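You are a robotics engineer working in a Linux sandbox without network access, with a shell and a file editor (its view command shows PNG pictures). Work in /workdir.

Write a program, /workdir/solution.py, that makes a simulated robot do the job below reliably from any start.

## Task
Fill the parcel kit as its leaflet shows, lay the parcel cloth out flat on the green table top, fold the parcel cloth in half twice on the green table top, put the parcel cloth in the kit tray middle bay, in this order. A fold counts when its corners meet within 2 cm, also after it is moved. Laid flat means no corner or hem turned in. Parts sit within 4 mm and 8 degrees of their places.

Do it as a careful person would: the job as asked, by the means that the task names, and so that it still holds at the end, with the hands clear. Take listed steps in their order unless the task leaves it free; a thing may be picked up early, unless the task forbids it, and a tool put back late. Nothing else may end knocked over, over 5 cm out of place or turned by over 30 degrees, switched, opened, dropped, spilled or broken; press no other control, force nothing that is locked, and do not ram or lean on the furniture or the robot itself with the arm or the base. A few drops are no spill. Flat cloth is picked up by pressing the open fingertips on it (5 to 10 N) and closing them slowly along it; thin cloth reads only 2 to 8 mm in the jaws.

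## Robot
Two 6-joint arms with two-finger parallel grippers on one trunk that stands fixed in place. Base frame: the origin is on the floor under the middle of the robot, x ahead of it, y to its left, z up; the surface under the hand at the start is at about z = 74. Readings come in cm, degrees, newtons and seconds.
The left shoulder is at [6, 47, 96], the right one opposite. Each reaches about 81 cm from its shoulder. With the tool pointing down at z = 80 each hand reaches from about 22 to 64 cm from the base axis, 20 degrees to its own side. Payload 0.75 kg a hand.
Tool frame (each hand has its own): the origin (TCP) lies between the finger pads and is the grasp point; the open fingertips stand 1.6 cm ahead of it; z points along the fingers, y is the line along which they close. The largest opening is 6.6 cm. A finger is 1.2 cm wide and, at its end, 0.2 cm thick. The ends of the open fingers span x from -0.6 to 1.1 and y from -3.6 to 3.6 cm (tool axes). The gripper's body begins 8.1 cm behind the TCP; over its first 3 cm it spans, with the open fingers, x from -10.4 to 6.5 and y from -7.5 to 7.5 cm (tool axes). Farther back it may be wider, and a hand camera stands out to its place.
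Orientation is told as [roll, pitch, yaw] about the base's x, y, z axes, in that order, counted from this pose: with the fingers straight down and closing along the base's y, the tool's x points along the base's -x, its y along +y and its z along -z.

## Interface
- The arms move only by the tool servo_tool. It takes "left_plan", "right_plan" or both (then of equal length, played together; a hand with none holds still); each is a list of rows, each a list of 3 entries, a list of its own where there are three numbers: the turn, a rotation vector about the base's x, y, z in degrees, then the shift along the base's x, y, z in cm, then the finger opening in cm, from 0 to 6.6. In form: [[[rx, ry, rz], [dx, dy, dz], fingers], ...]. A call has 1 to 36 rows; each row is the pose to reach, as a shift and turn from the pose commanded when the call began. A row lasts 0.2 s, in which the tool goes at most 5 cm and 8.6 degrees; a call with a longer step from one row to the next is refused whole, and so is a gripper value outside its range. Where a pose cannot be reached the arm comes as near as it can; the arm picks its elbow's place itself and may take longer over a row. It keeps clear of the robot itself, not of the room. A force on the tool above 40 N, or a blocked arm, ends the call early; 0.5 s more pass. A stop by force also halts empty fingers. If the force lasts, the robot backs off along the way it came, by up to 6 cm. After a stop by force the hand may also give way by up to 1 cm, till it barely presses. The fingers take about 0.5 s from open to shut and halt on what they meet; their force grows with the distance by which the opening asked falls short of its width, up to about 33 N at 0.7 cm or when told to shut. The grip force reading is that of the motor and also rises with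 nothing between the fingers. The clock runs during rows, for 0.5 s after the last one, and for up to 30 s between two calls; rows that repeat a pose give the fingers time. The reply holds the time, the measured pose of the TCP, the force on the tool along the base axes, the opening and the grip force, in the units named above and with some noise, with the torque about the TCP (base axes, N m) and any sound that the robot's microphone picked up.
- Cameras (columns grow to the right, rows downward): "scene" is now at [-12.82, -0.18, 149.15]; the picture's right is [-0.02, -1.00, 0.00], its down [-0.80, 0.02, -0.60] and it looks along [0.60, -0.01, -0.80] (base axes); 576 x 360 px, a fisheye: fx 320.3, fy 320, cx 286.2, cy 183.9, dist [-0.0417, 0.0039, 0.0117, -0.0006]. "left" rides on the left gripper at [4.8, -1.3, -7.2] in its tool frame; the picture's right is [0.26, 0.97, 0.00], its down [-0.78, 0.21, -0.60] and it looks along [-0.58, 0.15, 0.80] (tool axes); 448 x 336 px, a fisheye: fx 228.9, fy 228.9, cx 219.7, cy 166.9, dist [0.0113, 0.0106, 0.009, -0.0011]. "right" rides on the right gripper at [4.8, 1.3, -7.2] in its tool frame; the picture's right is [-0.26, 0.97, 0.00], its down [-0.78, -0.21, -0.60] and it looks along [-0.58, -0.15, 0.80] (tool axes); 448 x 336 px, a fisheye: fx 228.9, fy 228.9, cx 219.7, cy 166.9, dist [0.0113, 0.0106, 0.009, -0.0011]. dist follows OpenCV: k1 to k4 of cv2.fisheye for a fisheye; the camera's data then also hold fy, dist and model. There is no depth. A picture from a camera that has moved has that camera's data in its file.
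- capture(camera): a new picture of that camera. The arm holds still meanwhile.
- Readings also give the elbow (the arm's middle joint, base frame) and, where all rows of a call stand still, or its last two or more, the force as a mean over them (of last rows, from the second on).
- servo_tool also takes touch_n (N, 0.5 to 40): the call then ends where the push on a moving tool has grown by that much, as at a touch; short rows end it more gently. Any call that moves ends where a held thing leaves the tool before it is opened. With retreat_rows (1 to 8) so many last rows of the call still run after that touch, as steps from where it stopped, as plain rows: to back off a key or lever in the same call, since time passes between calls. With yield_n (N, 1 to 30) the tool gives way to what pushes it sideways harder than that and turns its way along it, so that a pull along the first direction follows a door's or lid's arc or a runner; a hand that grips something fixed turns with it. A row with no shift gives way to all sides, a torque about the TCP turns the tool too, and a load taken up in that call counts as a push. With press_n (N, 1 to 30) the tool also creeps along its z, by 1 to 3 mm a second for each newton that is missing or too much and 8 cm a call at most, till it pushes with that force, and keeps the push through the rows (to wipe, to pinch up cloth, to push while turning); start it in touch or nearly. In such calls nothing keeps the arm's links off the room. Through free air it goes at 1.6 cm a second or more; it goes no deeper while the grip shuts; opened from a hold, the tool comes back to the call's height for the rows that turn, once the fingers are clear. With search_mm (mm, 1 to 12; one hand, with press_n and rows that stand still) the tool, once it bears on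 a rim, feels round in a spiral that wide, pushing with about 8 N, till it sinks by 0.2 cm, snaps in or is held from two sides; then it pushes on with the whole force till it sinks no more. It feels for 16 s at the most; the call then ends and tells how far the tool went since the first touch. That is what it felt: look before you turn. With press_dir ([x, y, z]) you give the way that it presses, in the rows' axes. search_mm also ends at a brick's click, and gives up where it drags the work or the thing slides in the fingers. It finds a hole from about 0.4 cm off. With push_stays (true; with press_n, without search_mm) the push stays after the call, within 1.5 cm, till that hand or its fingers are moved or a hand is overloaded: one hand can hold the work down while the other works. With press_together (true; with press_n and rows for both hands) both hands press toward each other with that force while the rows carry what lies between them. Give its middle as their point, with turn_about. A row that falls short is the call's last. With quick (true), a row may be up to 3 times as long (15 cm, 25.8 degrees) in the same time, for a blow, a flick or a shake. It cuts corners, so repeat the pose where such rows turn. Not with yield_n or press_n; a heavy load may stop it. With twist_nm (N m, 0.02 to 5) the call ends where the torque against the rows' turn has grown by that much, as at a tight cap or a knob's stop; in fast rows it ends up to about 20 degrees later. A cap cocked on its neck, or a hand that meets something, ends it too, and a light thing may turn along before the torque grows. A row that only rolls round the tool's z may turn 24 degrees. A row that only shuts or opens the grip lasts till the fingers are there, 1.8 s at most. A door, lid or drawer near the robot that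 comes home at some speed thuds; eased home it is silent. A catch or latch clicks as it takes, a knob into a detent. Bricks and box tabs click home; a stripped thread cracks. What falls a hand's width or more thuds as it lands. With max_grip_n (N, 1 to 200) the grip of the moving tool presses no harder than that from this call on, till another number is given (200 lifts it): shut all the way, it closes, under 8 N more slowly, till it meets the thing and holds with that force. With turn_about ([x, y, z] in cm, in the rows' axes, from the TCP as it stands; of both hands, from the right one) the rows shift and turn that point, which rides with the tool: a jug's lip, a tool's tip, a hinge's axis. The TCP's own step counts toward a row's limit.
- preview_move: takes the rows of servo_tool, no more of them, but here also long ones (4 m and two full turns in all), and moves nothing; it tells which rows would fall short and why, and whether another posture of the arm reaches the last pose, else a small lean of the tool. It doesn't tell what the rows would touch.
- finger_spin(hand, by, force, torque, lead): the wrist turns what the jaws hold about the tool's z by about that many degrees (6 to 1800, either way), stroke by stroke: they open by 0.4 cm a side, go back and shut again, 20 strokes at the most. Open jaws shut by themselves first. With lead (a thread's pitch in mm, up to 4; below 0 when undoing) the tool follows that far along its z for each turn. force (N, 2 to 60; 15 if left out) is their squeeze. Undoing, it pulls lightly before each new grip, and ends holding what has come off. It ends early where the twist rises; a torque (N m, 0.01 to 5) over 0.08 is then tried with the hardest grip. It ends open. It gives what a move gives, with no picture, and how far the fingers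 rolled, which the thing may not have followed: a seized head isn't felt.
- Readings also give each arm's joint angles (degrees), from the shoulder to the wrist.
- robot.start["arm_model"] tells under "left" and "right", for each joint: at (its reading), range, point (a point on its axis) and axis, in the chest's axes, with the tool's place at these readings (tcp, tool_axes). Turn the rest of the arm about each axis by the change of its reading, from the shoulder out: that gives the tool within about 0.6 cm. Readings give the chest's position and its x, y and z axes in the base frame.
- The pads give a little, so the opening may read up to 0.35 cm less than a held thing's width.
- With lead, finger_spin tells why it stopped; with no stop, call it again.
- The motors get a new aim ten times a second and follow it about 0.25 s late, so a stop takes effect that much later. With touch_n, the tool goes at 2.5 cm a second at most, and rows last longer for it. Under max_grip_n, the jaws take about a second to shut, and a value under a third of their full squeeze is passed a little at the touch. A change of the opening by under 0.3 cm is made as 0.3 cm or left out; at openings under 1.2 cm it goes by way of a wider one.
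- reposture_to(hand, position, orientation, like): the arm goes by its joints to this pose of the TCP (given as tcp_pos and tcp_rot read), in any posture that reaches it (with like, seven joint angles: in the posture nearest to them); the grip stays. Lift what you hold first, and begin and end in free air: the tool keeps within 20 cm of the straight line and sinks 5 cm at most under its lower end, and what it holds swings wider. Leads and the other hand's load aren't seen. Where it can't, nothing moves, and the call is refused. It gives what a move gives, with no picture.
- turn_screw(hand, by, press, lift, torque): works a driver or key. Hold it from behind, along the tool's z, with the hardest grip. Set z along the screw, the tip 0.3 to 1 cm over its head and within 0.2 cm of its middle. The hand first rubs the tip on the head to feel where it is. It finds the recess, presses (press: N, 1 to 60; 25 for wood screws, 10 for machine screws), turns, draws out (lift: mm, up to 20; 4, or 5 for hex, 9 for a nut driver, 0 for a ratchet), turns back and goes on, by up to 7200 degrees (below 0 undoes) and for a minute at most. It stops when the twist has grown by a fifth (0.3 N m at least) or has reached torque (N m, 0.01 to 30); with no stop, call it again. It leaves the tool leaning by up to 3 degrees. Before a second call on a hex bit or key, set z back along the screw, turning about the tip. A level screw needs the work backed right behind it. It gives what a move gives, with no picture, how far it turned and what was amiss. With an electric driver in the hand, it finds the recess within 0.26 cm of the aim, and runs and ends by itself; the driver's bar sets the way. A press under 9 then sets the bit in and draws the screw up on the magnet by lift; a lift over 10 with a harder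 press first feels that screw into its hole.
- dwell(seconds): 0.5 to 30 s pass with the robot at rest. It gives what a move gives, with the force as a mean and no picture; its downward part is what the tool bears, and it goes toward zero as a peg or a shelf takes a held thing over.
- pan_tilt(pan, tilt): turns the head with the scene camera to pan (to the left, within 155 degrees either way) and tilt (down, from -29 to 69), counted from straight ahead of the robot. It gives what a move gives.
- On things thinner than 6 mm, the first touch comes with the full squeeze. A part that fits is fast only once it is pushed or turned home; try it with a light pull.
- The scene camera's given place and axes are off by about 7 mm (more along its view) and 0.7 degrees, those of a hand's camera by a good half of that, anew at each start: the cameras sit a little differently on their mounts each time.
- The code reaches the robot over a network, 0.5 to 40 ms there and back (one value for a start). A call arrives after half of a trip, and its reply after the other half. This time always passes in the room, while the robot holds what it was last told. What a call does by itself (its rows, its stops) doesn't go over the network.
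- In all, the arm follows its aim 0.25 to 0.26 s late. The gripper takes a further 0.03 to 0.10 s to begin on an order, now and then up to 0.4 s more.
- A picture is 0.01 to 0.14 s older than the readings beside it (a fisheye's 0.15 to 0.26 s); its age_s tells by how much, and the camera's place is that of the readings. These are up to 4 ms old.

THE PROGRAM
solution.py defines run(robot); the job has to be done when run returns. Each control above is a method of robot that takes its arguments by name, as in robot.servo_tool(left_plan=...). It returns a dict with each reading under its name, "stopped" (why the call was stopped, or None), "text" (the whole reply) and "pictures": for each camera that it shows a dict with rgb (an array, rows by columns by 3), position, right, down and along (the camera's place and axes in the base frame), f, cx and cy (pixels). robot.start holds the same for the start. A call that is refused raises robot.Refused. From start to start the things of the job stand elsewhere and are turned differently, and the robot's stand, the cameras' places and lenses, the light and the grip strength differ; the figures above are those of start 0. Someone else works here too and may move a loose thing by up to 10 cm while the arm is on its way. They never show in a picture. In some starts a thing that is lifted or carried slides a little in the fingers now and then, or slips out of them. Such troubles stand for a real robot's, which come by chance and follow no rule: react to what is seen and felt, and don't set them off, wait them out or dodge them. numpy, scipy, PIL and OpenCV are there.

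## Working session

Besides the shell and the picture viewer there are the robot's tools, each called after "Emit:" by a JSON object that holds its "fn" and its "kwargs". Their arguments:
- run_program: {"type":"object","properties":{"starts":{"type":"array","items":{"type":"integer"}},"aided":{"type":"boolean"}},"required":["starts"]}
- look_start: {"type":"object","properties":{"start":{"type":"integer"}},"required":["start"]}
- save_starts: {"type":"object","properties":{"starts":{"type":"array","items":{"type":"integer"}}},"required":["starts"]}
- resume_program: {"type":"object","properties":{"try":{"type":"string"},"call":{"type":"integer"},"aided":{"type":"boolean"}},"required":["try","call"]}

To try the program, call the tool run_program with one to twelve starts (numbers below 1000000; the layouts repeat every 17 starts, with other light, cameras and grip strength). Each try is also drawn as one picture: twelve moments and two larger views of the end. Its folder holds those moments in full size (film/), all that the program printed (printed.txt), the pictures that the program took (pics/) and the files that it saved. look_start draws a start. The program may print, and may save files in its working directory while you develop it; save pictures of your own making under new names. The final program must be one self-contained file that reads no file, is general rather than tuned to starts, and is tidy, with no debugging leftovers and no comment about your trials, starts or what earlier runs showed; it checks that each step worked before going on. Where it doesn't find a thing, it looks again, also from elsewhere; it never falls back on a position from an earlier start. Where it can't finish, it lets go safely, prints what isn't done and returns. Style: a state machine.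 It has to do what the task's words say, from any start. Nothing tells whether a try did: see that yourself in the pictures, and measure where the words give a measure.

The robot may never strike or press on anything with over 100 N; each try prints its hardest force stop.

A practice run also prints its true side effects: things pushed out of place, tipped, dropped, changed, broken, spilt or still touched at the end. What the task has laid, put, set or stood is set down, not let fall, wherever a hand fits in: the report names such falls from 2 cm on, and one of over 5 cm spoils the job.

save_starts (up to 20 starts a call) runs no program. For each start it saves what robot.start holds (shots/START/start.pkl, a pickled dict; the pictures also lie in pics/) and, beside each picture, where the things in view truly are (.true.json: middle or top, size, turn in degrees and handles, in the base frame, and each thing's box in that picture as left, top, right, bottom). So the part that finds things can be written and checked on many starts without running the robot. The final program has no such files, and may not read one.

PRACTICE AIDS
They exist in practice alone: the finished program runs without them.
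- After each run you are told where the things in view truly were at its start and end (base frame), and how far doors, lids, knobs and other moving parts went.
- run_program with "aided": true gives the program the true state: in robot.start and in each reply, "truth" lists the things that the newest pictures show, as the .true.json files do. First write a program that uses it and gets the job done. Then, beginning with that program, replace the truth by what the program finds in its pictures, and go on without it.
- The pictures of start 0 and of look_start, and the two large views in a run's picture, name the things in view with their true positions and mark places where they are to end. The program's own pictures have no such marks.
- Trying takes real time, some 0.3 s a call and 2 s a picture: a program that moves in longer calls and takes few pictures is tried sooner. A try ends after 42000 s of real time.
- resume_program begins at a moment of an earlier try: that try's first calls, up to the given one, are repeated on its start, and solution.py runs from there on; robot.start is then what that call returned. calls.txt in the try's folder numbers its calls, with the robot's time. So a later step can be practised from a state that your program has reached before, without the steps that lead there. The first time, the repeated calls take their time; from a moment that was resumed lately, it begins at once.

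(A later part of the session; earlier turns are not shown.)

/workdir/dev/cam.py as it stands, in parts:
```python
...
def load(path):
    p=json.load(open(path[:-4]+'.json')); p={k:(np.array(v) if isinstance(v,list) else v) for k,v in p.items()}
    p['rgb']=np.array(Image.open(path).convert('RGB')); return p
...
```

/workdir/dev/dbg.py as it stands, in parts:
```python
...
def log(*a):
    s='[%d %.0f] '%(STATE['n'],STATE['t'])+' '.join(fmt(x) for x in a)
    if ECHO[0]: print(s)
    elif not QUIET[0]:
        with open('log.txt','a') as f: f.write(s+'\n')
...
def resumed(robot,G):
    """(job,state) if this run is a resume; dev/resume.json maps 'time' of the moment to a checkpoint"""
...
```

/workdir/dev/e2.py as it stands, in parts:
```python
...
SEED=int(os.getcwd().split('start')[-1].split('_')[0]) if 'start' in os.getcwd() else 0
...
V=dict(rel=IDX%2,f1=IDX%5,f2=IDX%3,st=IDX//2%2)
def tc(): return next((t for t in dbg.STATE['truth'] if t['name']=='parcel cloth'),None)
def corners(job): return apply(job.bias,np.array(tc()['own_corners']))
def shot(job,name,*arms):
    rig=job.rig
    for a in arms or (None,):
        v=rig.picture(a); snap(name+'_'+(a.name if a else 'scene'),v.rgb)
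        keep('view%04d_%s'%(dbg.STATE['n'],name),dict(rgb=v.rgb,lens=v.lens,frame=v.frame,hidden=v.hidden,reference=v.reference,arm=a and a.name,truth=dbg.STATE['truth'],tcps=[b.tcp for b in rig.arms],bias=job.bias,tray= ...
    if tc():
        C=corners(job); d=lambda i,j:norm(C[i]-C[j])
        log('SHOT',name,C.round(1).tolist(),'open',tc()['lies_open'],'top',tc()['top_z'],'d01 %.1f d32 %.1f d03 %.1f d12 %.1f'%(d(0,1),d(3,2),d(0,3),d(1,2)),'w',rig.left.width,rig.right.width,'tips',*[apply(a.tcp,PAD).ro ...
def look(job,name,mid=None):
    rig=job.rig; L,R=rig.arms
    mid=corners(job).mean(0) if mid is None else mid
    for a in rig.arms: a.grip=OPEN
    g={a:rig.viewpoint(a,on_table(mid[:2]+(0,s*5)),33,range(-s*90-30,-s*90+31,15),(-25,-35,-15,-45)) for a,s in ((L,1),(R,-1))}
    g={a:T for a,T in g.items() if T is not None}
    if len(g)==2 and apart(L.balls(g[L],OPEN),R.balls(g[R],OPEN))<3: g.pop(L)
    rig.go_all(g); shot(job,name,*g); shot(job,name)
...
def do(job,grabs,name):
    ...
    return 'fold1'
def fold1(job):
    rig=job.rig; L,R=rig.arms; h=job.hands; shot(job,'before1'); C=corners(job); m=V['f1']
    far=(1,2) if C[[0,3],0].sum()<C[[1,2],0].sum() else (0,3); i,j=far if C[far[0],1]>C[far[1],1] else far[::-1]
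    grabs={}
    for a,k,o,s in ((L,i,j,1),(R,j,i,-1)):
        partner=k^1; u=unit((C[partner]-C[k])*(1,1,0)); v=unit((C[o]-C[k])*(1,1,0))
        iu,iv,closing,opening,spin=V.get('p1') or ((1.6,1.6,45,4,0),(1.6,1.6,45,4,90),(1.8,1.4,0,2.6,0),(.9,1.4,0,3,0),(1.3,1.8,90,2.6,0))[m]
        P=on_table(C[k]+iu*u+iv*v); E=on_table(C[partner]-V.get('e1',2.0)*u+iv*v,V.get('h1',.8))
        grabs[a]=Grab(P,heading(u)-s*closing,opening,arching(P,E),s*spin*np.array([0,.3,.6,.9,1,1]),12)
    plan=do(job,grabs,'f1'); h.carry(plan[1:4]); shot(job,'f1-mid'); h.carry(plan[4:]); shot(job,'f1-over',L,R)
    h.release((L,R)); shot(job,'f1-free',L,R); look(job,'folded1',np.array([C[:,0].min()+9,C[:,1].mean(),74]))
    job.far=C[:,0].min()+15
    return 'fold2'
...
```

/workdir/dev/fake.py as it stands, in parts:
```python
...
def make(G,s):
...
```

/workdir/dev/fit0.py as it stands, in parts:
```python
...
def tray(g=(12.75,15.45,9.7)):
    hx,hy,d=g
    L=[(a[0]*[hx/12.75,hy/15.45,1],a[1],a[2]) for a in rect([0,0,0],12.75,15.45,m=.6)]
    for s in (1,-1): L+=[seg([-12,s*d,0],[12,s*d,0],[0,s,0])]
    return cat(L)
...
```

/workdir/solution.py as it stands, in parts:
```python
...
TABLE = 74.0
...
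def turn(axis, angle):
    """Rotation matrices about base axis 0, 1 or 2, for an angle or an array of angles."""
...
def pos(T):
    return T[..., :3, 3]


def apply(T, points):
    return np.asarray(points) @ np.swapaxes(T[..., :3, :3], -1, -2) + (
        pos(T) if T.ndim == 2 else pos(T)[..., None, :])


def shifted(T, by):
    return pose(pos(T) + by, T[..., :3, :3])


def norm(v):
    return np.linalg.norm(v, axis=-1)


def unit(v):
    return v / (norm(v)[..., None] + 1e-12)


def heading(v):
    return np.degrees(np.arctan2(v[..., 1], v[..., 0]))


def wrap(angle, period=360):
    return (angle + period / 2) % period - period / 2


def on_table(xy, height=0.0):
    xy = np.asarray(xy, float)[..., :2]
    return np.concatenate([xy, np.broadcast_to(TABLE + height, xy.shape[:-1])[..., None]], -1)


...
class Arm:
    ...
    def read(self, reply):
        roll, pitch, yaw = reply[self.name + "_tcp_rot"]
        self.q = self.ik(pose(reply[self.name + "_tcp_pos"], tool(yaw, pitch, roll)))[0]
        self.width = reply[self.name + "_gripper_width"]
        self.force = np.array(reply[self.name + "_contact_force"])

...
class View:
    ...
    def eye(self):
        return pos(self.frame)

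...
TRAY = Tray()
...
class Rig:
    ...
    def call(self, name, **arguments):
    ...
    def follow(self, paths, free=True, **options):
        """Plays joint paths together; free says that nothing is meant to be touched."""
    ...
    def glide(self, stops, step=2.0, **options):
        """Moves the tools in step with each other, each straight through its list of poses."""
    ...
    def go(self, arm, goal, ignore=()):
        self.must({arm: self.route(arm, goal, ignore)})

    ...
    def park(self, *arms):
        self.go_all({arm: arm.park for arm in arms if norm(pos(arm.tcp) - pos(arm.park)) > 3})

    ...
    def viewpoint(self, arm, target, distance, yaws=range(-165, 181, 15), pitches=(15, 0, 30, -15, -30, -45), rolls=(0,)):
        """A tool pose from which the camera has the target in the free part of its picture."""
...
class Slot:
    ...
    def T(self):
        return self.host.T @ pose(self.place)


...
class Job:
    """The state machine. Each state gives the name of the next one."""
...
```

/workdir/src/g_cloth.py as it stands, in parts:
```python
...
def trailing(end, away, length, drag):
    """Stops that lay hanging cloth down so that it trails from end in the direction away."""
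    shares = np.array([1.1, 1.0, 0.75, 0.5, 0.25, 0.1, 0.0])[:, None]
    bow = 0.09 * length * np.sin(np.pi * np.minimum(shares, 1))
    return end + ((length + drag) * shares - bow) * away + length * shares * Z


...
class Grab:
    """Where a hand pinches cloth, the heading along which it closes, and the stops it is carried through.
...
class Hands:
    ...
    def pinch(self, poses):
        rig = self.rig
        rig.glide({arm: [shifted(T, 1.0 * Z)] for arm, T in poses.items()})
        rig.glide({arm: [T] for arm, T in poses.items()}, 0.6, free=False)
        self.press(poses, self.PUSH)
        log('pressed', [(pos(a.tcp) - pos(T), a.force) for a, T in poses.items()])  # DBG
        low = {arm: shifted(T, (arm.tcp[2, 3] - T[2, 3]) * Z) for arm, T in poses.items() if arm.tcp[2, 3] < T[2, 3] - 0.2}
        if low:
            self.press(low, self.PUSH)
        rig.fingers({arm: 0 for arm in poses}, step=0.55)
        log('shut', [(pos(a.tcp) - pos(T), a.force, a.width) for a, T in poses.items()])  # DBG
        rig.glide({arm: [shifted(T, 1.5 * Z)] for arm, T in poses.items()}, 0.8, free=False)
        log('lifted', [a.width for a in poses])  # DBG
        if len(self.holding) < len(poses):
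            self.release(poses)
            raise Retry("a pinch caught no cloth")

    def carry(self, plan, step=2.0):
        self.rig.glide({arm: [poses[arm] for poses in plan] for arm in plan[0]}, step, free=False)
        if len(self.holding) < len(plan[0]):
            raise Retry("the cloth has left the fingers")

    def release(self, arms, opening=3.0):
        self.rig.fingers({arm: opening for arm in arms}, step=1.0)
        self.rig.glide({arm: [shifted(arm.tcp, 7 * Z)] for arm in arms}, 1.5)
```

```bash
cd /workdir && cat dev/m.py dev/cam.py dev/dbg.py; ls runs/010_start0/dbg | tr '\n' ' '; python3 dev/m.py 010_start0 4 1.0 'f1-*' 'folded1*' 
```

```text
# usage: m.py run cols scale pattern...   montage of dbg pictures
import sys,glob; sys.path.insert(0,'/workdir/dev')
from cam import *
run,cols,scale=sys.argv[1],int(sys.argv[2]),float(sys.argv[3])
fs=[f for p in sys.argv[4:] for f in sorted(glob.glob(f'/workdir/runs/{run}/{p}' if '/' in p else f'/workdir/runs/{run}/dbg/*{p}*'))]
mont([np.array(Image.open(f).convert('RGB')) for f in fs],cols,'/workdir/pics/a.png',scale,[f.split('/')[-3][-8:]+' '+f.split('/')[-1] for f in fs]);print(len(fs))
import numpy as np, cv2, json
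from PIL import Image
def load(path):
    p=json.load(open(path[:-4]+'.json')); p={k:(np.array(v) if isinstance(v,list) else v) for k,v in p.items()}
    p['rgb']=np.array(Image.open(path).convert('RGB')); return p
def proj(p,X):
    X=np.asarray(X,float); d=X-p['position']
    x=d@p['right'];y=d@p['down'];z=d@p['along']
    r=np.hypot(x,y)+1e-12; th=np.arctan2(r,z); k=p['dist']
    td=th*(1+k[0]*th**2+k[1]*th**4+k[2]*th**6+k[3]*th**8)
    return np.stack([p['cx']+p['f']*td*x/r,p['cy']+p['fy']*td*y/r],-1)
def warp(p,o,u,v,w,h,interp=cv2.INTER_CUBIC):
    i,j=np.meshgrid(np.arange(w),np.arange(h))
    X=np.array(o)+i[...,None]*np.array(u)+j[...,None]*np.array(v)
    m=proj(p,X).astype(np.float32)
    return cv2.remap(p['rgb'],m[...,0],m[...,1],interp)
def mont(ims,cols,path,scale=1.0,labels=None):
    ims=[cv2.resize(np.ascontiguousarray(i),None,fx=scale,fy=scale,interpolation=cv2.INTER_CUBIC if scale>1 else cv2.INTER_AREA) for i in ims]
    h=max(i.shape[0] for i in ims);w=max(i.shape[1] for i in ims)
    rows=(len(ims)+cols-1)//cols
    W=np.zeros((rows*h,cols*w,3),np.uint8)
    for k,i in enumerate(ims):
        if i.ndim==2: i=np.dstack([i]*3)
        i=i.copy()
        if labels: cv2.putText(i,str(labels[k]),(3,14),0,0.5,(255,255,0),1)
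        W[k//cols*h:k//cols*h+i.shape[0],k%cols*w:k%cols*w+i.shape[1]]=i
    Image.fromarray(W).save(path)
import numpy as np, pickle, cv2, time, os
from PIL import Image
np.set_printoptions(suppress=True,linewidth=220,precision=2)
QUIET=[False]; ECHO=[False]; STATE={'t':0,'n':0}
def fmt(a):
    if isinstance(a,np.ndarray) and a.shape==(4,4):
        return 'P(%.2f %.2f %.2f|x %.1f|z %.3f %.3f %.3f)'%(*a[:3,3],np.degrees(np.arctan2(a[1,0],a[0,0])),*a[:3,2])
    if isinstance(a,(float,np.floating)): return '%.2f'%a
    if isinstance(a,(list,tuple)): return '('+' '.join(fmt(x) for x in a)+')'
    return str(a)
def log(*a):
    s='[%d %.0f] '%(STATE['n'],STATE['t'])+' '.join(fmt(x) for x in a)
    if ECHO[0]: print(s)
    elif not QUIET[0]:
        with open('log.txt','a') as f: f.write(s+'\n')
def keep(name,obj):
    if ECHO[0] or QUIET[0]: return
    os.makedirs('keep',exist_ok=True)
    pickle.dump(obj,open('keep/%s.pkl'%name,'wb'))
def overlay(view,items=(),z=1):
    im=view.rgb.copy(); im[view.hidden>0]=im[view.hidden>0]//2+np.uint8([0,0,50])
    im=cv2.resize(im,None,fx=z,fy=z,interpolation=cv2.INTER_CUBIC)
    for k,it in enumerate(items):
        P=it[0].edges(it[1],view.eye)[0] if isinstance(it,tuple) else np.reshape(it,(-1,3))
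        for u in (view.pixel(P)+.5)*z-.5: cv2.circle(im,(int(round(u[0])),int(round(u[1]))),1 if isinstance(it,tuple) else 2,[(0,255,255),(255,255,0),(255,0,255)][k%3],-1)
    return im
def snap(name,view,items=()):
    if ECHO[0] or QUIET[0]: return
    os.makedirs('dbg',exist_ok=True)
    im=view if isinstance(view,np.ndarray) else overlay(view,items,2)
    Image.fromarray(im).save('dbg/%04d_%s.jpg'%(STATE['n'],name.replace(' ','_')),quality=90)
def truth(thing):
    """the true entry nearest to a thing's supposed middle, as text"""
    try:
        T=thing.T;m=thing.middle if hasattr(thing.shape,'length') else T[:3,3]-T[:3,2]*thing.shape.half[2]
        t=min((t for t in STATE['truth'] if t['name']==thing.shape.name),key=lambda t:np.linalg.norm(t['centre']-m))
        return 'mine-true %s true %s yaw %s tilt %s'%((m-t['centre']).round(2),t['centre'],t.get('yaw'),t.get('tilt'))
    except Exception as e: return ''
def _shared(G): return {k:v for k,v in G.items() if k in ('TRAY','BLACK','PINK','REEL','BOTTLE','CANDLE','WAX','SEAL','LEAFLET')}
def checkpoint(job,state,G):
    if ECHO[0] or QUIET[0]: return
    ids={id(v):k for k,v in _shared(G).items()};ids[id(job.rig.robot)]='robot'
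    class P(pickle.Pickler):
        def persistent_id(s,o):
            if isinstance(o,type) and G.get(o.__name__) is o: return 'class '+o.__name__
            return ids.get(id(o))
        def reducer_override(s,o):
            if type(o).__name__=='View': return (object.__new__,(type(o),),dict(o.__dict__,maps=None))
            return NotImplemented
    os.makedirs('keep',exist_ok=True)
    P(open('keep/ck%04d.pkl'%STATE['n'],'wb'),2).dump((job,state,dict(STATE)))
def restore(path,robot,G):
    class U(pickle.Unpickler):
        def persistent_load(s,k): return robot if k=='robot' else G[k[6:]] if k.startswith('class ') else G[k]
    job,state,st=U(open(path,'rb')).load();STATE.update(st)
    return job,state
def resumed(robot,G):
    """(job,state) if this run is a resume; dev/resume.json maps 'time' of the moment to a checkpoint"""
    import glob,json
    if robot.start.get('time',0)<1: return None
    best=None
    for d in open('/workdir/dev/resume.txt').read().split():
        for l in open(f'/workdir/runs/{d}/log.txt'):
            if ' CHECKPOINT ' in l:
                w=l.split();k=w.index('CHECKPOINT');miss=abs(float(w[k+2])-robot.start['left_tcp_pos'][0])+abs(float(w[k+3])-robot.start['right_tcp_pos'][1])+abs(float(w[k+4])-robot.start['time'])/20
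                if best is None or miss<=best[0]: best=(miss,f'/workdir/runs/{d}/keep/ck%04d.pkl'%int(w[k+1]))
    job,state=restore(best[1],robot,G);log('resumed',best)
    return job,state
def mark(job,state,G):
    log('STATE',state,'CHECKPOINT',STATE['n'],job.rig.left.fk(job.rig.left.q)[0,3],job.rig.right.fk(job.rig.right.q)[1,3],float(STATE['t']))
    checkpoint(job,state,G)
0042_heap_scene.jpg 0044_heap_left.jpg 0045_heap_right.jpg 0046_heap_scene.jpg 0048_lay-above_left.jpg 0049_lay-above_right.jpg 0055_lay-pinched_left.jpg 0056_lay-pinched_right.jpg 0058_hang_scene.jpg 0066_taut_scene.jpg 0068_laid_left.jpg 0069_laid_right.jpg 0072_free_left.jpg 0073_free_right.jpg 0075_flat_left.jpg 0076_flat_right.jpg 0077_flat_scene.jpg 0078_before1_scene.jpg 0080_f1-above_left.jpg 0081_f1-above_right.jpg 0087_f1-missed_left.jpg 0088_f1-missed_right.jpg 0095_f1-pinched_left.jpg 0096_f1-pinched_right.jpg 0098_f1-mid_scene.jpg 0100_f1-over_left.jpg 0101_f1-over_right.jpg 0104_f1-free_left.jpg 0105_f1-free_right.jpg 0107_folded1_left.jpg 0108_folded1_right.jpg 0109_folded1_scene.jpg 0110_before2_scene.jpg 0112_f2-above_left.jpg 0118_f2-missed_left.jpg 0125_f2-pinched_left.jpg 0127_f2-mid_scene.jpg 0129_f2-late_scene.jpg 0131_f2-over_left.jpg 0134_f2-free_left.jpg 0136_folded2_left.jpg 0137_folded2_right.jpg 0138_folded2_scene.jpg 0139_before3_scene.jpg 0141_st-above_right.jpg 0147_st-pinched_right.jpg 0149_st-hang_scene.jpg 0151_st-bay_scene.jpg 0153_st-over_right.jpg 0156_st-free_right.jpg 0158_stowed_right.jpg 0160_stowed_scene.jpg 14
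```

```bash
cd /workdir && python3 dev/m.py 010_start0 4 0.9 '0076' '0077' '0080' '0081' '0087' '0088' '0095' '0096' '0098' '0100' '0101' '0104' '0105' '0107' '0108' '0109'
```

```text
16
```

View /workdir/pics/a.png

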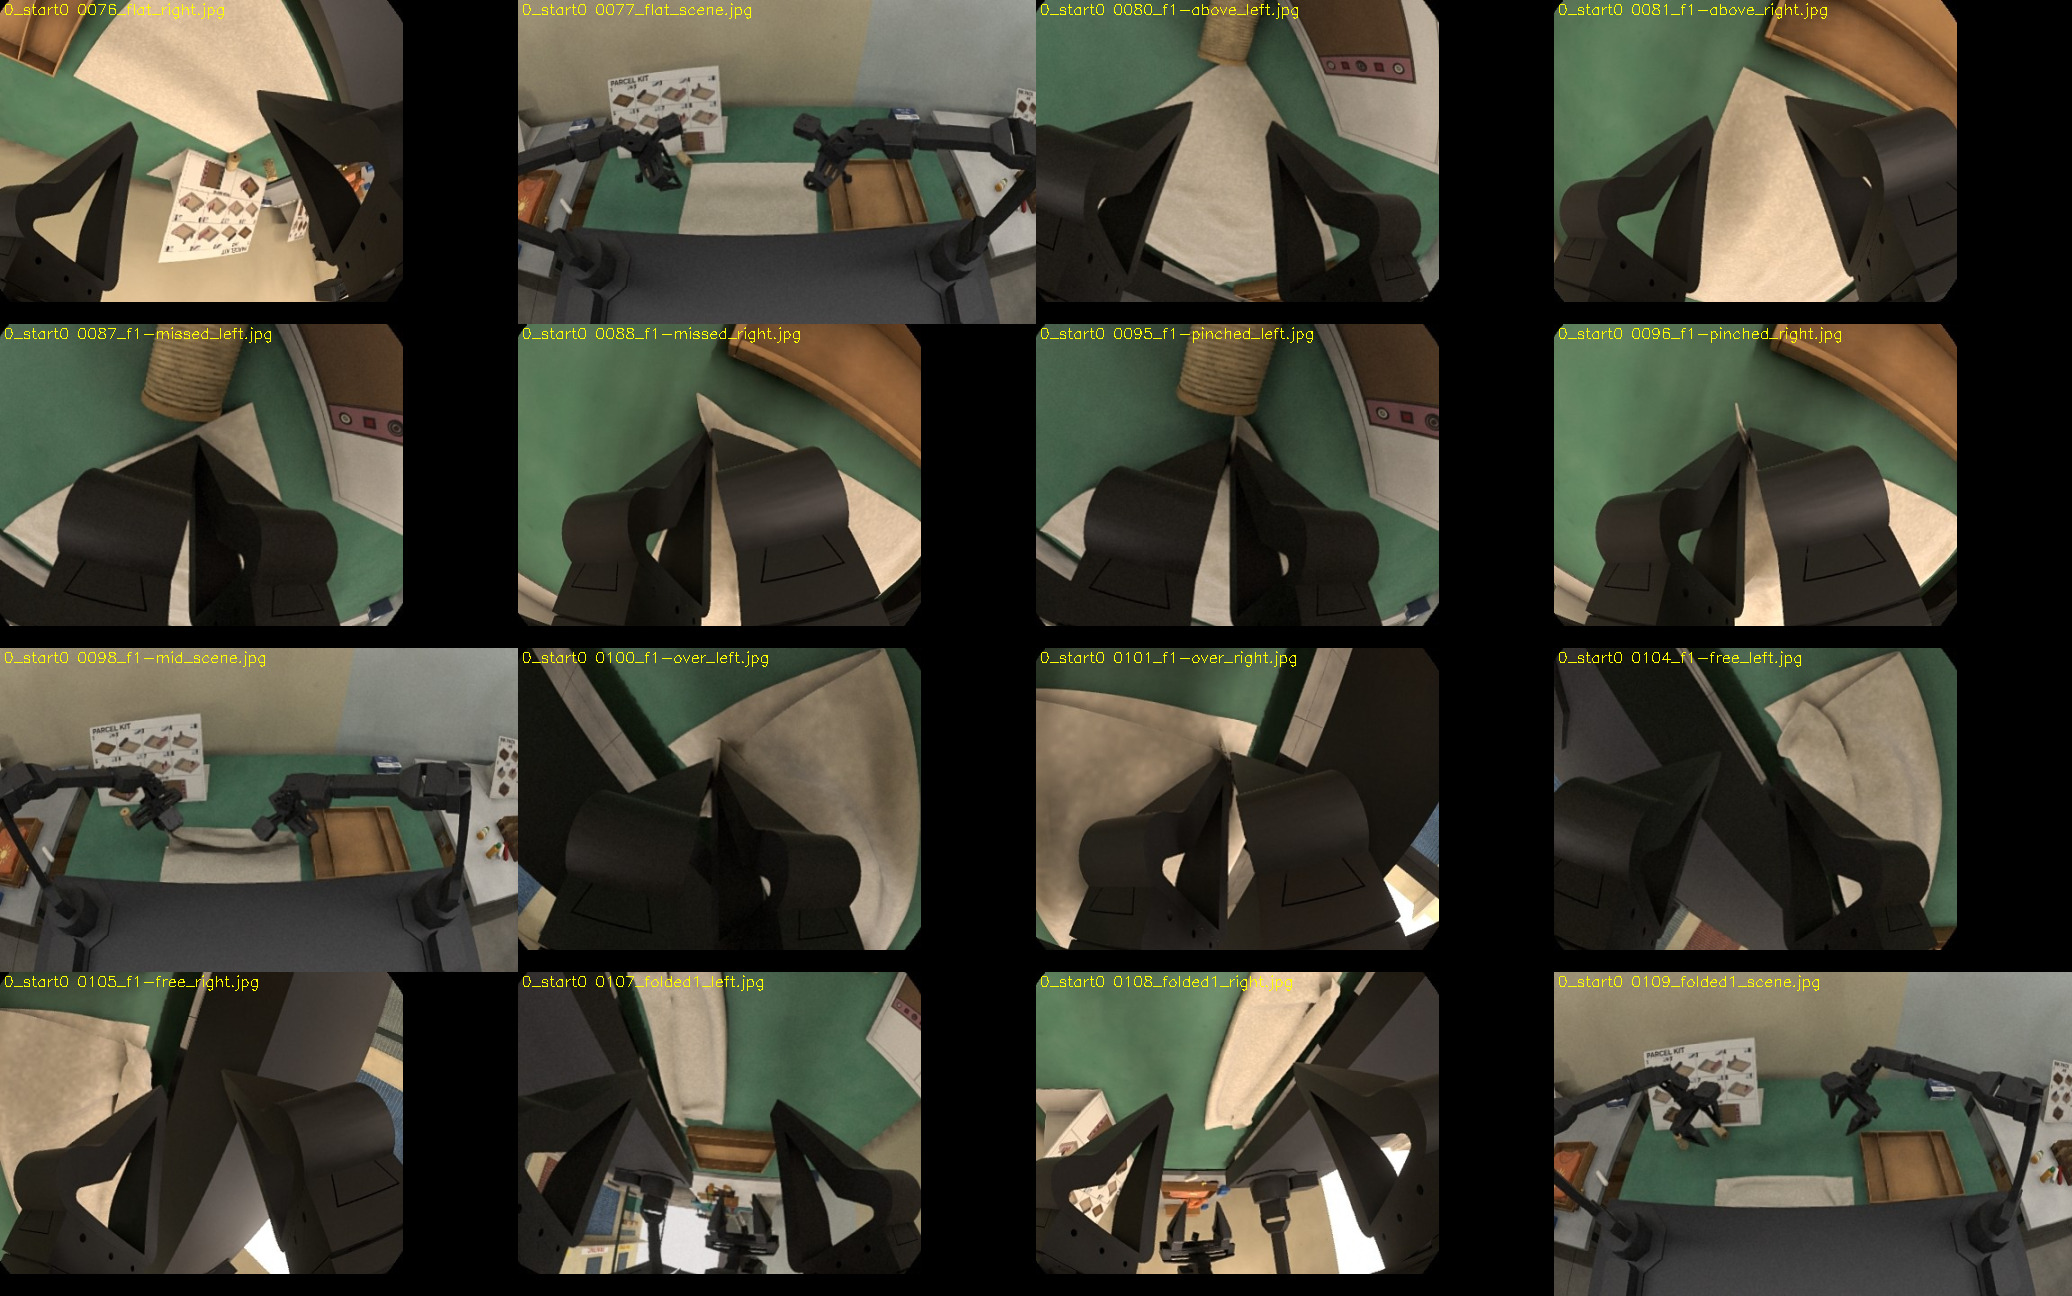

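```bash
cd /workdir && which gcc cc g++ clang tcc; python3 -c "import numba" ; python3 - <<'E'
import pickle,glob,json
for f in ['runs/010_start0/keep/view0077_flat.pkl','runs/010_start0/keep/view0160_stowed.pkl']:
    import sys; sys.path.insert(0,'dev')
    d=pickle.load(open(f,'rb'))
    for t in d['truth']:
        if 'cloth' in t['name'] or 'tray' in t['name']: print(t)
E
ls runs/010_start0; cat runs/010_start0/*.json 2>/dev/null | head -50; python3 dev/m.py 010_start0 4 0.9 '0112' '0118' '0125' '0127' '0129' '0131' '0134' '0136' '0137' '0141' '0147' '0149' '0151' '0153' '0156' '0158'
```

```text
{'name': 'parcel cloth', 'centre': [33.9, 6.7, 74.1], 'corners': [[48.4, 26.9, 74.1], [19.6, 27.6, 74.8], [18.7, -12.7, 74.8], [47.7, -14.8, 74.1]], 'top_z': 75.3, 'own_corners': [[19.6, 27.6, 74.8], [48.4, 26.9, 74.1], [47.7, -14.8, 74.1], [18.7, -12.7, 74.8]], 'lies_open': 0.98}
{'name': 'kit tray middle bay', 'top': [34.0, -33.0, 74.4], 'size': [18.6, 24.6], 'yaw': -90.0}
{'name': 'kit tray', 'centre': [34.0, -33.0, 75.5], 'size': [31.2, 25.8, 3.0], 'yaw': -90.0, 'tilt': 0, 'foot_top_z': [74.0, 77.0]}
{'name': 'parcel cloth', 'centre': [34.0, -34.5, 75.5], 'corners': [[46.4, -41.3, 74.5], [43.9, -25.5, 75.8], [23.9, -29.6, 75.0], [26.6, -40.8, 76.3]], 'top_z': 77.9, 'own_corners': [[46.1, -36.7, 75.5], [46.4, -41.3, 74.5], [41.2, -40.1, 75.4], [41.4, -35.5, 74.5]], 'lies_open': 0.26}
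{'name': 'kit tray middle bay', 'top': [34.0, -33.0, 74.4], 'size': [18.6, 24.6], 'yaw': -90.0}
{'name': 'kit tray', 'centre': [34.0, -33.0, 75.5], 'size': [31.2, 25.8, 3.0], 'yaw': -90.0, 'tilt': 0, 'foot_top_z': [74.0, 77.0]}
calls.txt
dbg
film
film.png
keep
log.txt
pics
printed.txt
solution.py
16which: no gcc in (/usr/local/sbin:/usr/local/bin:/usr/sbin:/usr/bin:/sbin:/bin)
which: no cc in (/usr/local/sbin:/usr/local/bin:/usr/sbin:/usr/bin:/sbin:/bin)
which: no g++ in (/usr/local/sbin:/usr/local/bin:/usr/sbin:/usr/bin:/sbin:/bin)
which: no clang in (/usr/local/sbin:/usr/local/bin:/usr/sbin:/usr/bin:/sbin:/bin)
which: no tcc in (/usr/local/sbin:/usr/local/bin:/usr/sbin:/usr/bin:/sbin:/bin)
Traceback (most recent call last):
  File "<string>", line 1, in <module>
    import numba
ModuleNotFoundError: No module named 'numba'
```

View /workdir/pics/a.png

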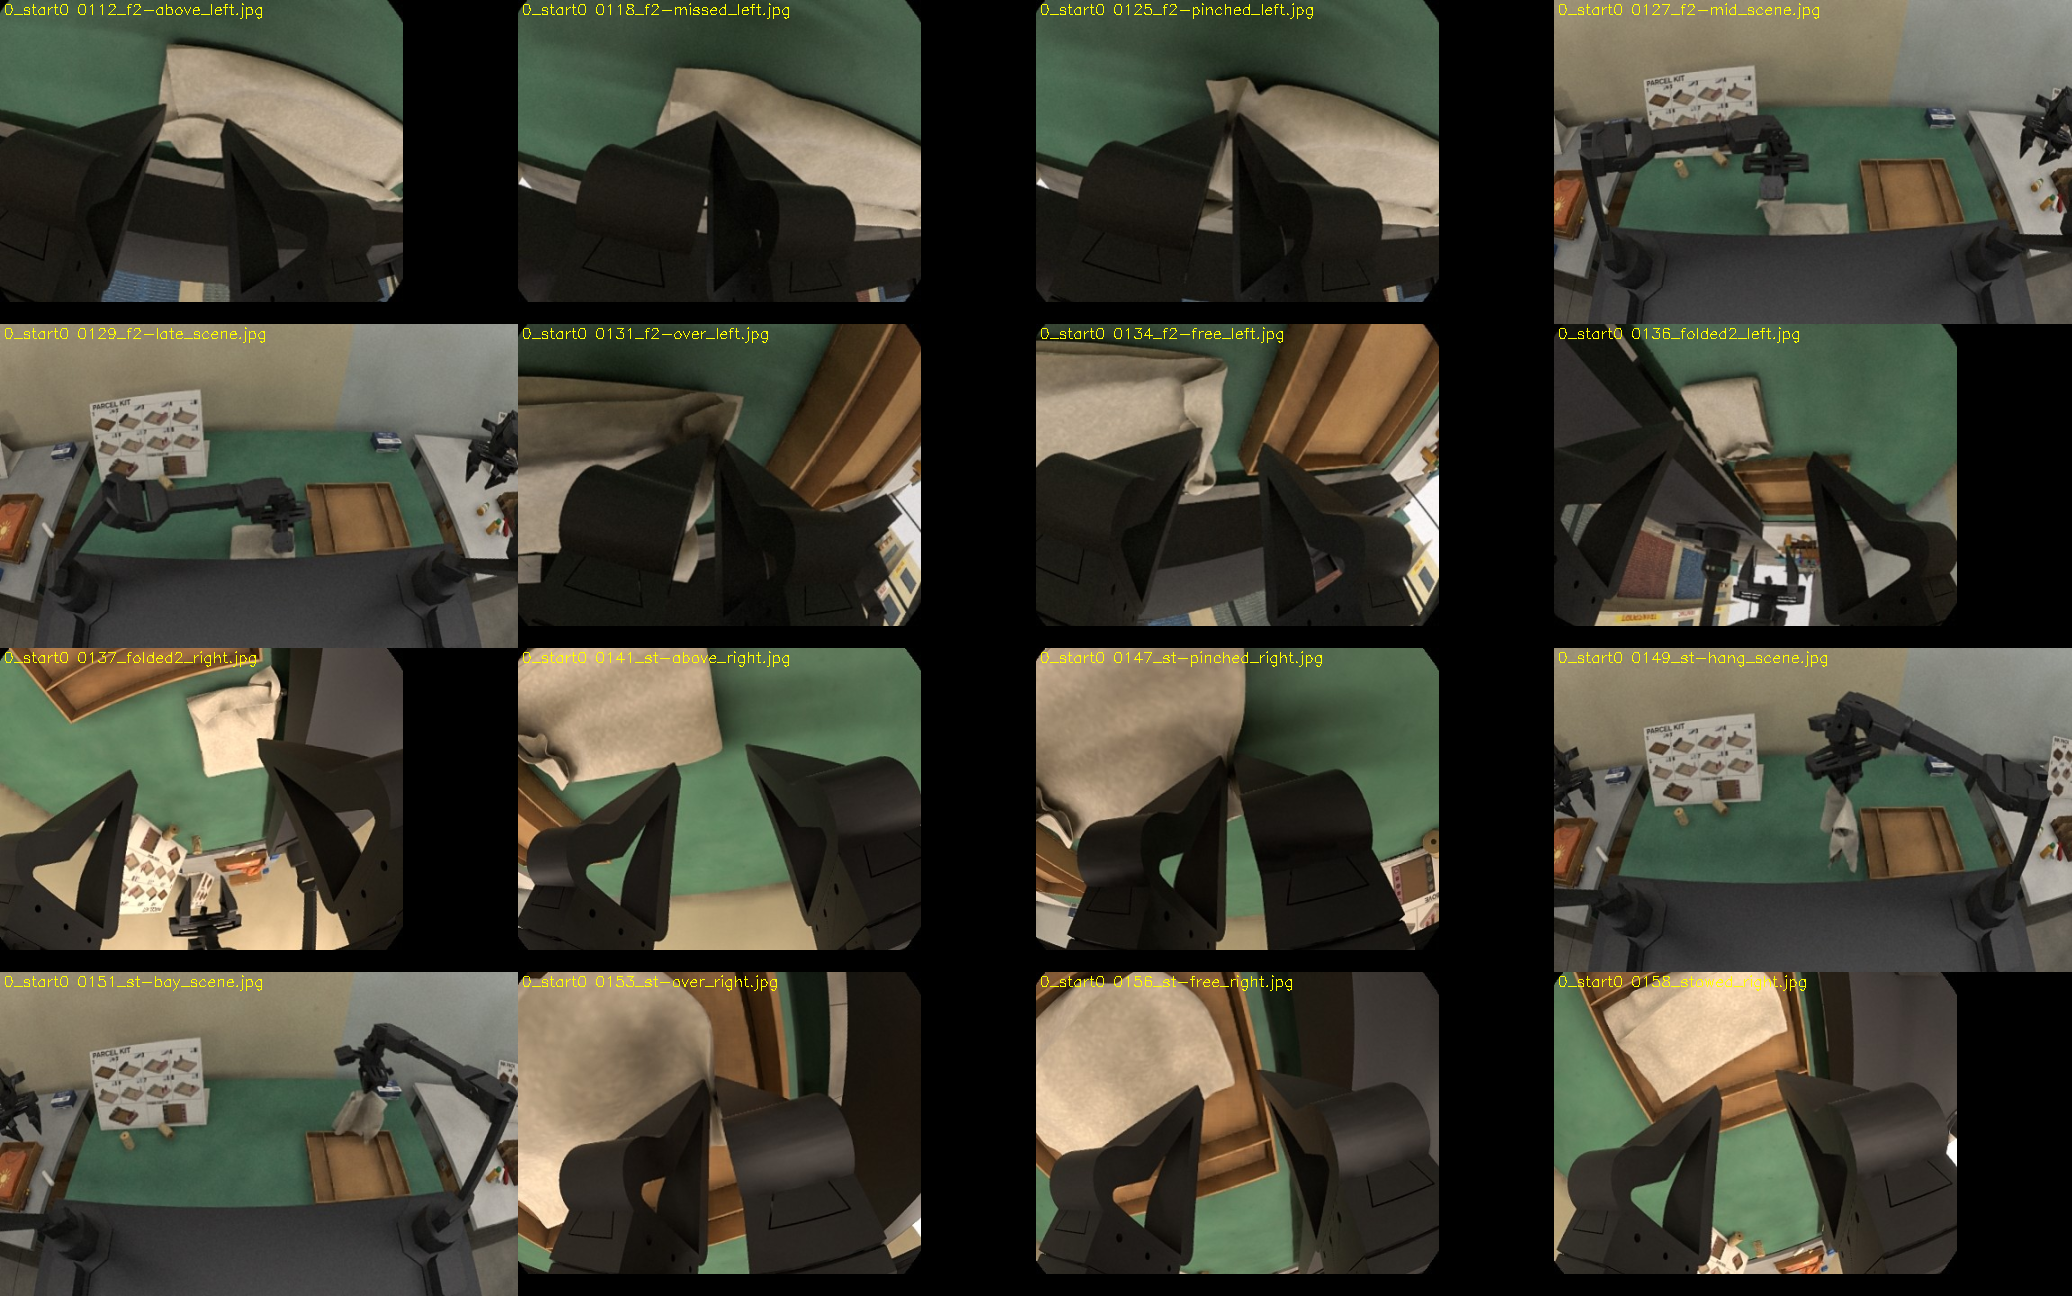

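```bash
cd /workdir
cat dev/fake.py dev/t13.py dev/build.py; sed -n 60,111p src/z_job.py; sed -n 70,82p runs/010_start0/calls.txt
```

```text
# kinematic stand-in for the robot, to catch coding errors
import sys,pickle,json; sys.path.insert(0,'/workdir/dev')
import dbg; dbg.ECHO[0]=True
import numpy as np
def make(G,s):
    import t11
    for k in ('Rig','Finder','Kit','View','LEAFLET','Heap','Chart'): setattr(t11,k,G[k])
    rig,f,kit=t11.build(s); start=rig.robot.start
    truth=json.load(open(f'/workdir/shots/{s}/pics/000_scene.true.json'))['things']
    from scipy.spatial.transform import Rotation as Ro
    class Fake:
        class Refused(Exception): pass
        def __init__(s): s.start=start; s.T={a.name:a.park.copy() for a in rig.arms}; s.w={a.name:6.6 for a in rig.arms}; s.t=0
        def reply(s,**k):
            r=dict(time=s.t,stopped=None,text='',truth=truth,**k)
            for n,T in s.T.items():
                r[n+'_tcp_pos']=T[:3,3].tolist(); r[n+'_tcp_rot']=Ro.from_matrix(T[:3,:3]@G['DOWN']).as_euler('xyz',True).tolist(); r[n+'_gripper_width']=max(s.w[n],.35); r[n+'_contact_force']=[0,0,0]
            return r
        def servo_tool(s,left_plan=None,right_plan=None,**o):
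            for n,p in (('left',left_plan),('right',right_plan)):
                if p:
                    assert len(p)<=36
                    a=np.array([[0]*6]+[r[0]+r[1] for r in p]); d=np.diff(a,axis=0); assert G['norm'](d[:,3:]).max()<5.01 and G['norm'](d[:,:3]).max()<8.7
                    s.T[n]=G['pose'](s.T[n][:3,3]+p[-1][1],G['rot'](p[-1][0])@s.T[n][:3,:3]); s.w[n]=p[-1][2]
            s.t+=.5+.2*len(left_plan or right_plan); return s.reply()
        def capture(s,camera): return s.reply(pictures={camera:start['pictures'][camera]})
        def pan_tilt(s,**k): return s.reply()
        def dwell(s,**k): return s.reply()
    rig.robot=Fake()
    for a in rig.arms: a.command=a.park.copy(); a.trail[:]=0; a.learn=lambda m:None
    job=G['Job'].__new__(G['Job']); job.__init__(rig.robot); job.rig,job.finder,job.kit=rig,f,kit
    while kit.slot:
        sl=kit.slot; t=next(t for t in rig.things if t.shape is not None and getattr(t.shape,'name','')==sl.shape.name and not t.placed); t.T,t.placed,sl.thing=sl.T,True,t
    return job
if __name__=='__main__':
    G={'__name__':'x'}; exec(compile(open('/workdir/solution.py').read(),'/workdir/solution.py','exec'),G)
    for s in eval(sys.argv[1]):
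        job=make(G,s); print('==',s,job.STATES[sys.argv[2] if len(sys.argv)>2 else 'finish'](job))
import sys,time; sys.path.insert(0,'/workdir/dev')
import fake,dbg,numpy as np
G={'__name__':'x'}; exec(compile(open('/workdir/solution.py').read(),'/workdir/solution.py','exec'),G)
lg=G['log']; G['log']=lambda *a: lg(*a) if a[0] in ('RETRY','inward') else None
for s in eval(sys.argv[1]):
    job=fake.make(G,s); f=job.finder; job.bias=np.eye(4); job.yc=yc=8; f.front=f.tray.T[0,3]-17; x=max(f.front+1,18.8)
    job.rig.call('dwell',seconds=1); c=G['tc'](); print('==',s)
    for st,C,vs in (('spread',None,[{}]),('fold1',[[x,yc+20,74],[x+30,yc+20,74],[x+30,yc-20,74],[x,yc-20,74]],[{'f1':k} for k in range(5)]),('fold2',[[x,yc+20,74],[x,yc+20,74],[x,yc-20,74],[x,yc-20,74]],[{'f2':0},{'f2':2}]),('stow',None,[{}])):
        if C: c['own_corners']=C
        for v in vs:
            G['V'].update(v); t=time.process_time()
            try: G[st](job)
            except G['Retry'] as e: print('FAILED',st,v,e)
            print('   ',st,v,'cpu %.1f'%(time.process_time()-t))
import glob,sys,re
# usage: build.py [final | driver.py]
src=''.join(open(f).read() for f in sorted(glob.glob('/workdir/src/*.py')))
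open('/workdir/dev/lib.py','w').write(src)
a=sys.argv[1] if len(sys.argv)>1 else None
if a=='final': src=''.join(l for l in src.splitlines(True) if not l.rstrip().endswith('# DBG'))
elif a and a!='dev': src+='\n\n'+open(a).read()
if a: open('/workdir/solution.py','w').write(src)
        rig, finder, kit = self.rig, self.finder, self.kit
        for arm in rig.arms[::-1]:
            if arm.load and not holds(arm, arm.load.shape):
                if rig.other(arm).load is None:
                    arm.load.T = arm.tcp @ arm.held
                    finder.lose(arm.load)
                arm.load = None
        if rig.left.load and rig.right.load:
            kit.let_go(rig.left, OPEN, 8)
        for arm in rig.arms:
            if not arm.load and arm.grip < 1:
                rig.fingers({arm: OPEN})
            rig.rise(arm)
        if not self.calibrated:
            rig.park(*rig.arms)
            return "calibrate"
        if not self.carrier:
            kit.check_slot()
        rig.park(*rig.arms)
        tray = finder.tray.T
        finder.refresh(finder.overview())
        snap('recover', finder.scene)  # DBG
        if not self.carrier:
            finder.look_around([finder.scene], (False, True), finder.trace)
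            return "take"
        moved = norm(pos(finder.tray.T) - pos(tray)) > 1
        return "seat" if moved and self.carrier is rig.right and self.carrier.load.standing else "set down"

    def finish(self):
        self.rig.park(*self.rig.arms)
        return "done"

    STATES = {"wake": wake, "calibrate": calibrate, "survey": survey, "take": take, "pass on": pass_on,
              "set down": set_down, "seat": seat, "recover": recover, "finish": finish}

    def run(self, state="wake"):
        idle = 0
        while state != "done" and idle < self.PATIENCE:
            dbg.mark(self, state, globals())  # DBG
            progress = self.progress
            try:
                state = self.STATES[state](self)
            except Retry as problem:
                print(f"{state}: {problem}")
                log('RETRY', problem)  # DBG
                state = "recover"
            idle = 0 if self.progress > progress else idle + 1


def run(robot):
    if (again := dbg.resumed(robot, globals())): return again[0].run(again[1])  # DBG
    Job(robot).run()
70 190.9 s servo_tool
71 193.0 s servo_tool
72 193.1 s capture
73 193.1 s capture
74 195.9 s servo_tool
75 195.9 s capture
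76 196.0 s capture
77 196.1 s capture
78 196.1 s capture
79 203.0 s servo_tool
80 203.0 s capture
81 203.1 s capture
82 204.8 s servo_tool
```

```bash
cd /workdir && python3 - <<'E'
import re
s=open('src/g_cloth.py').read()
old=s[s.index("        rig.glide({arm: [shifted(T, 1.5 * Z)] for arm, T in poses.items()}, 0.8, free=False)"):s.index("        log('lifted'")]
s=s.replace(old,"""        for _ in range(2):
            if not rig.follow({arm: rig.way(arm, [shifted(T, 1.5 * Z)], 0.8) for arm, T in poses.items()}, free=False):
                break
""")
open('src/g_cloth.py','w').write(s)
e2=open('dev/e2.py').read()
head=e2[:e2.index('def fold1(job):')]
open('dev/e3.py','w').write(head+'''
def outline(job):
    """near-left, far-left, far-right, near-right"""
    C=apply(job.bias,np.array(tc()['corners'])); m=C.mean(0)
    return on_table(C[np.argsort([-(heading(c-m)%360+180)%360 for c in C])])
def report(job,name):
    C=corners(job); D=norm(C[:,None]-C)
    log('RESULT',name,'d01 %.1f d32 %.1f d03 %.1f d12 %.1f max %.1f'%(D[0,1],D[3,2],D[0,3],D[1,2],D.max()),'outline',outline(job)[:,:2].round(1).tolist(),'top',tc()['top_z'],'open',tc()['lies_open'])
def lift_fold(job,name,ends,half,target,away,o):
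    """ends: {arm: point on the edge}"""
    rig,h=job.rig,job.hands; opening=o.get('open',3.0); length=half-opening/2
    E=np.array(list(ends.values())); mid=E.mean(0); grabs={}
    along=unit(E[0]-E[-1]) if len(E)==2 else np.cross(Z,o['across'])
    spin=wrap(heading(away)+90-heading(along),180)
    for a,e in ends.items():
        P=e+o.get('inset',1.4)*unit(mid-e); end=on_table(target+turn(2,spin)@(P-mid)*(1+o.get('stretch',0)),o.get('h',.7))
        way=trailing(end,away,length,o.get('drag',2.5))
        grabs[a]=Grab(P,heading(along)+90,opening,[on_table(P,.5*length),on_table(P,1.1*length),*way],spin*np.r_[0,0,np.ones(7)],3)
    plan=do(job,grabs,name); h.carry(plan[1:4],1.5); shot(job,name+'-hang'); h.carry(plan[4:],1.5); shot(job,name+'-over',*grabs)
    h.release(list(grabs),o.get('rel',2.0)); shot(job,name+'-free',*grabs); rig.park(*rig.arms) if o.get('park') else look(job,name+'-done',target+away*half/2); report(job,name)
def fold1(job):
    L,R=job.rig.arms; shot(job,'before1'); A,B,C,D=outline(job); o=V.get('o1',{}); mid=(A+B+C+D)/4
    if V['way']=='A': lift_fold(job,'f1',{L:(A+B)/2,R:(C+D)/2},14.5,on_table((o.get('x',46),job.yc)),-X,o)
    else: lift_fold(job,'f1',{R:(A+D)/2,L:(B+C)/2},20.5,on_table((mid[0]+1,job.yc+10)),-Y,o)
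    return 'fold2'
def fold2(job):
    L,R=job.rig.arms; shot(job,'before2'); A,B,C,D=outline(job); o=V.get('o2',{}); mid=(A+B+C+D)/4
    if V['way']=='A' and o.get('one'): lift_fold(job,'f2',{R:mid},20.5,on_table((mid[0]-2,job.yc-10)),Y,dict(o,across=unit(A+B-C-D)))
    elif V['way']=='A': lift_fold(job,'f2',{R:(A+D)/2,L:(B+C)/2},20.5,on_table((mid[0],job.yc-10)),Y,o)
    else: lift_fold(job,'f2',{L:(A+B)/2,R:(C+D)/2},14.5,on_table((44,job.yc-4)),-X,o)
    return 'stow'
def stow(job):
    rig,f=job.rig,job.finder; L,R=rig.arms; h=job.hands; shot(job,'before3'); O=outline(job); o=V.get('o3',{}); T=f.tray.T
    a=norm(O-corners(job).mean(0)).argmin(); nb=sorted([(a+1)%4,(a-1)%4],key=lambda k:norm(O[k]-O[a])); A,B,D,C=O[a],O[nb[0]],O[nb[1]],O[(a+2)%4]
    mid=O.mean(0); hold=o.get('hold','CD'); e=np.mean([dict(A=A,B=B,C=C,D=D)[k] for k in hold],0); u=unit(mid-e); opening=o.get('open',3.0)
    inset=o.get('inset',opening/2+.5); P=e+inset*u; length=2*norm(mid-e)-inset-opening/2
    s=heading(A+B-C-D); spin=min((wrap(heading(T[:,0])+k-s) for k in (0,180)),key=lambda sp:-(turn(2,sp)@u)@(T[:3,0]*o.get('side',1)+.3*Y))
    Rz=turn(2,spin); end=apply(T,(0,0,TRAY.FLOOR+1.0))+Rz@(P-mid); way=trailing(end,Rz@u,length,o.get('drag',1.0))
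    up=on_table(P+o.get('back',.5)*length*u,length+3); high=TABLE+length+12
    stops=[on_table(P+1*u,5),up,up*(1,1,0)+high*Z,way[0]*(1,1,0)+high*Z,*way]
    log('stow',hold,P,spin,end,length)
    plan=do(job,{R:Grab(P,heading(u)+o.get('closing',0),opening,stops,spin*np.r_[0,0,.3,np.ones(8)],5)},'st')
    h.carry(plan[1:4],1.5); shot(job,'st-hang'); h.carry(plan[4:6],1.5); shot(job,'st-bay'); h.carry(plan[6:],1.5); shot(job,'st-over',R)
    h.release([R],o.get('rel',2.0)); shot(job,'st-free',R); rig.go(R,rig.viewpoint(R,pos(T),26)); shot(job,'stowed',R); shot(job,'stowed'); report(job,'stow')
    return 'done'
Job.STATES.update(clear=clear,spread=spread,fold1=fold1,fold2=fold2,stow=stow,recover=lambda job:'done')
def pop():
    import fcntl
    with open('/workdir/dev/queue.json','r+') as f:
        fcntl.flock(f,fcntl.LOCK_EX); q=json.load(f); k=next(k for k,v in enumerate(q) if v.get('seed',SEED)==SEED); v=q.pop(k); f.seek(0); f.truncate(); json.dump(q,f)
    return v
def run(robot):
    import time
    again=dbg.resumed(robot,globals()); V.update(pop()); log('V',V,time.ctime(),os.getcwd())
    if V.get('stop'): Job.STATES[V['stop']]=lambda job:'done'
    again[0].PATIENCE=99; again[0].run(again[1]); log('END',time.ctime())
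''')
E
python3 dev/build.py dev/e3.py
cat > dev/t14.py <<'E'
import sys,time; sys.path.insert(0,'/workdir/dev')
import fake,dbg,numpy as np
G={'__name__':'x'}; exec(compile(open('/workdir/solution.py').read(),'/workdir/solution.py','exec'),G)
lg=G['log']; G['log']=lambda *a: lg(*a) if a[0] in ('RETRY','inward','plan','stow') else None
def R(x0,x1,y0,y1): return [[x0,y1,74],[x1,y1,74],[x1,y0,74],[x0,y0,74]]
job=fake.make(G,0); f=job.finder; job.bias=np.eye(4); job.yc=yc=8; job.hands=G['Hands'](job.rig,f.cloth); f.cloth.T=None
job.rig.call('dwell',seconds=1); c=G['tc']()
for st,C,own,v in (('fold1',R(19,48,-13,28),0,dict(way='A')),('fold1',R(19,48,-13,28),0,dict(way='C')),('fold2',R(32,46.5,-13,28),0,dict(way='A')),('fold2',R(32,46.5,-13,28),0,dict(way='A',o2=dict(one=1))),('fold2',R(20,49,-2,18.5),0,dict(way='C',o2={})),
  ('stow',R(32,46.5,-2,18.5),[32,18.5,74],dict(o3={})),('stow',R(32,46.5,-2,18.5),[32,18.5,74],dict(o3=dict(hold='C',inset=2.8))),('stow',R(30,44.5,-6,14.5),[30,-6,74],dict(o3=dict(hold='A',inset=2.8))),('stow',R(30,44.5,-6,14.5),[30,-6,74],dict(o3=dict(hold='BC')))):
    c['corners']=C; c['own_corners']=[own]*4 if own else C; G['V'].update(v); t=time.process_time()
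    try: G[st](job)
    except G['Retry'] as e: print('FAILED',st,v,e)
    print('   ',st,v,'cpu %.1f'%(time.process_time()-t))
E
python3 dev/t14.py 2>&1 | cut -c1-300
```

```text
[2 0] plan f1 1.61 ((P(33.51 26.35 75.60|x 93.0|z 0.000 0.000 -1.000) P(33.53 -11.02 75.69|x -93.0|z -0.011 -0.208 -0.978)) (P(46.01 26.85 76.30|x 93.0|z 0.000 0.000 -1.000) P(46.01 -10.85 76.30|x -93.0|z 0.000 0.000 -1.000)))
    fold1 {'way': 'A'} cpu 6.8
Traceback (most recent call last):
  File "/workdir/dev/t14.py", line 11, in <module>
    try: G[st](job)
         ~~~~~^^^^^
  File "/workdir/solution.py", line 2263, in fold1
    else: lift_fold(job,'f1',{R:(A+D)/2,L:(B+C)/2},20.5,on_table((mid[0]+1,job.yc+10)),-Y,o)
          ~~~~~~~~~^^^^^^^^^^^^^^^^^^^^^^^^^^^^^^^^^^^^^^^^^^^^^^^^^^^^^^^^^^^^^^^^^^^^^^^^^
  File "/workdir/solution.py", line 2258, in lift_fold
    plan=do(job,grabs,name); h.carry(plan[1:4],1.5); shot(job,name+'-hang'); h.carry(plan[4:],1.5); shot(job,name+'-over',*grabs)
  File "/workdir/solution.py", line 2201, in do
    g=grabs[job.rig.left]; g.point=g.point-.5*X; g.stops=g.stops+.5*X*np.linspace(-1,1,6)[:,None]; log('inward')
                                                         ~~~~~~~^~~~~~~~~~~~~~~~~~~~~~~~~~~~~~~~~
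ValueError: operands could not be broadcast together with shapes (9,3) (6,3) 
```

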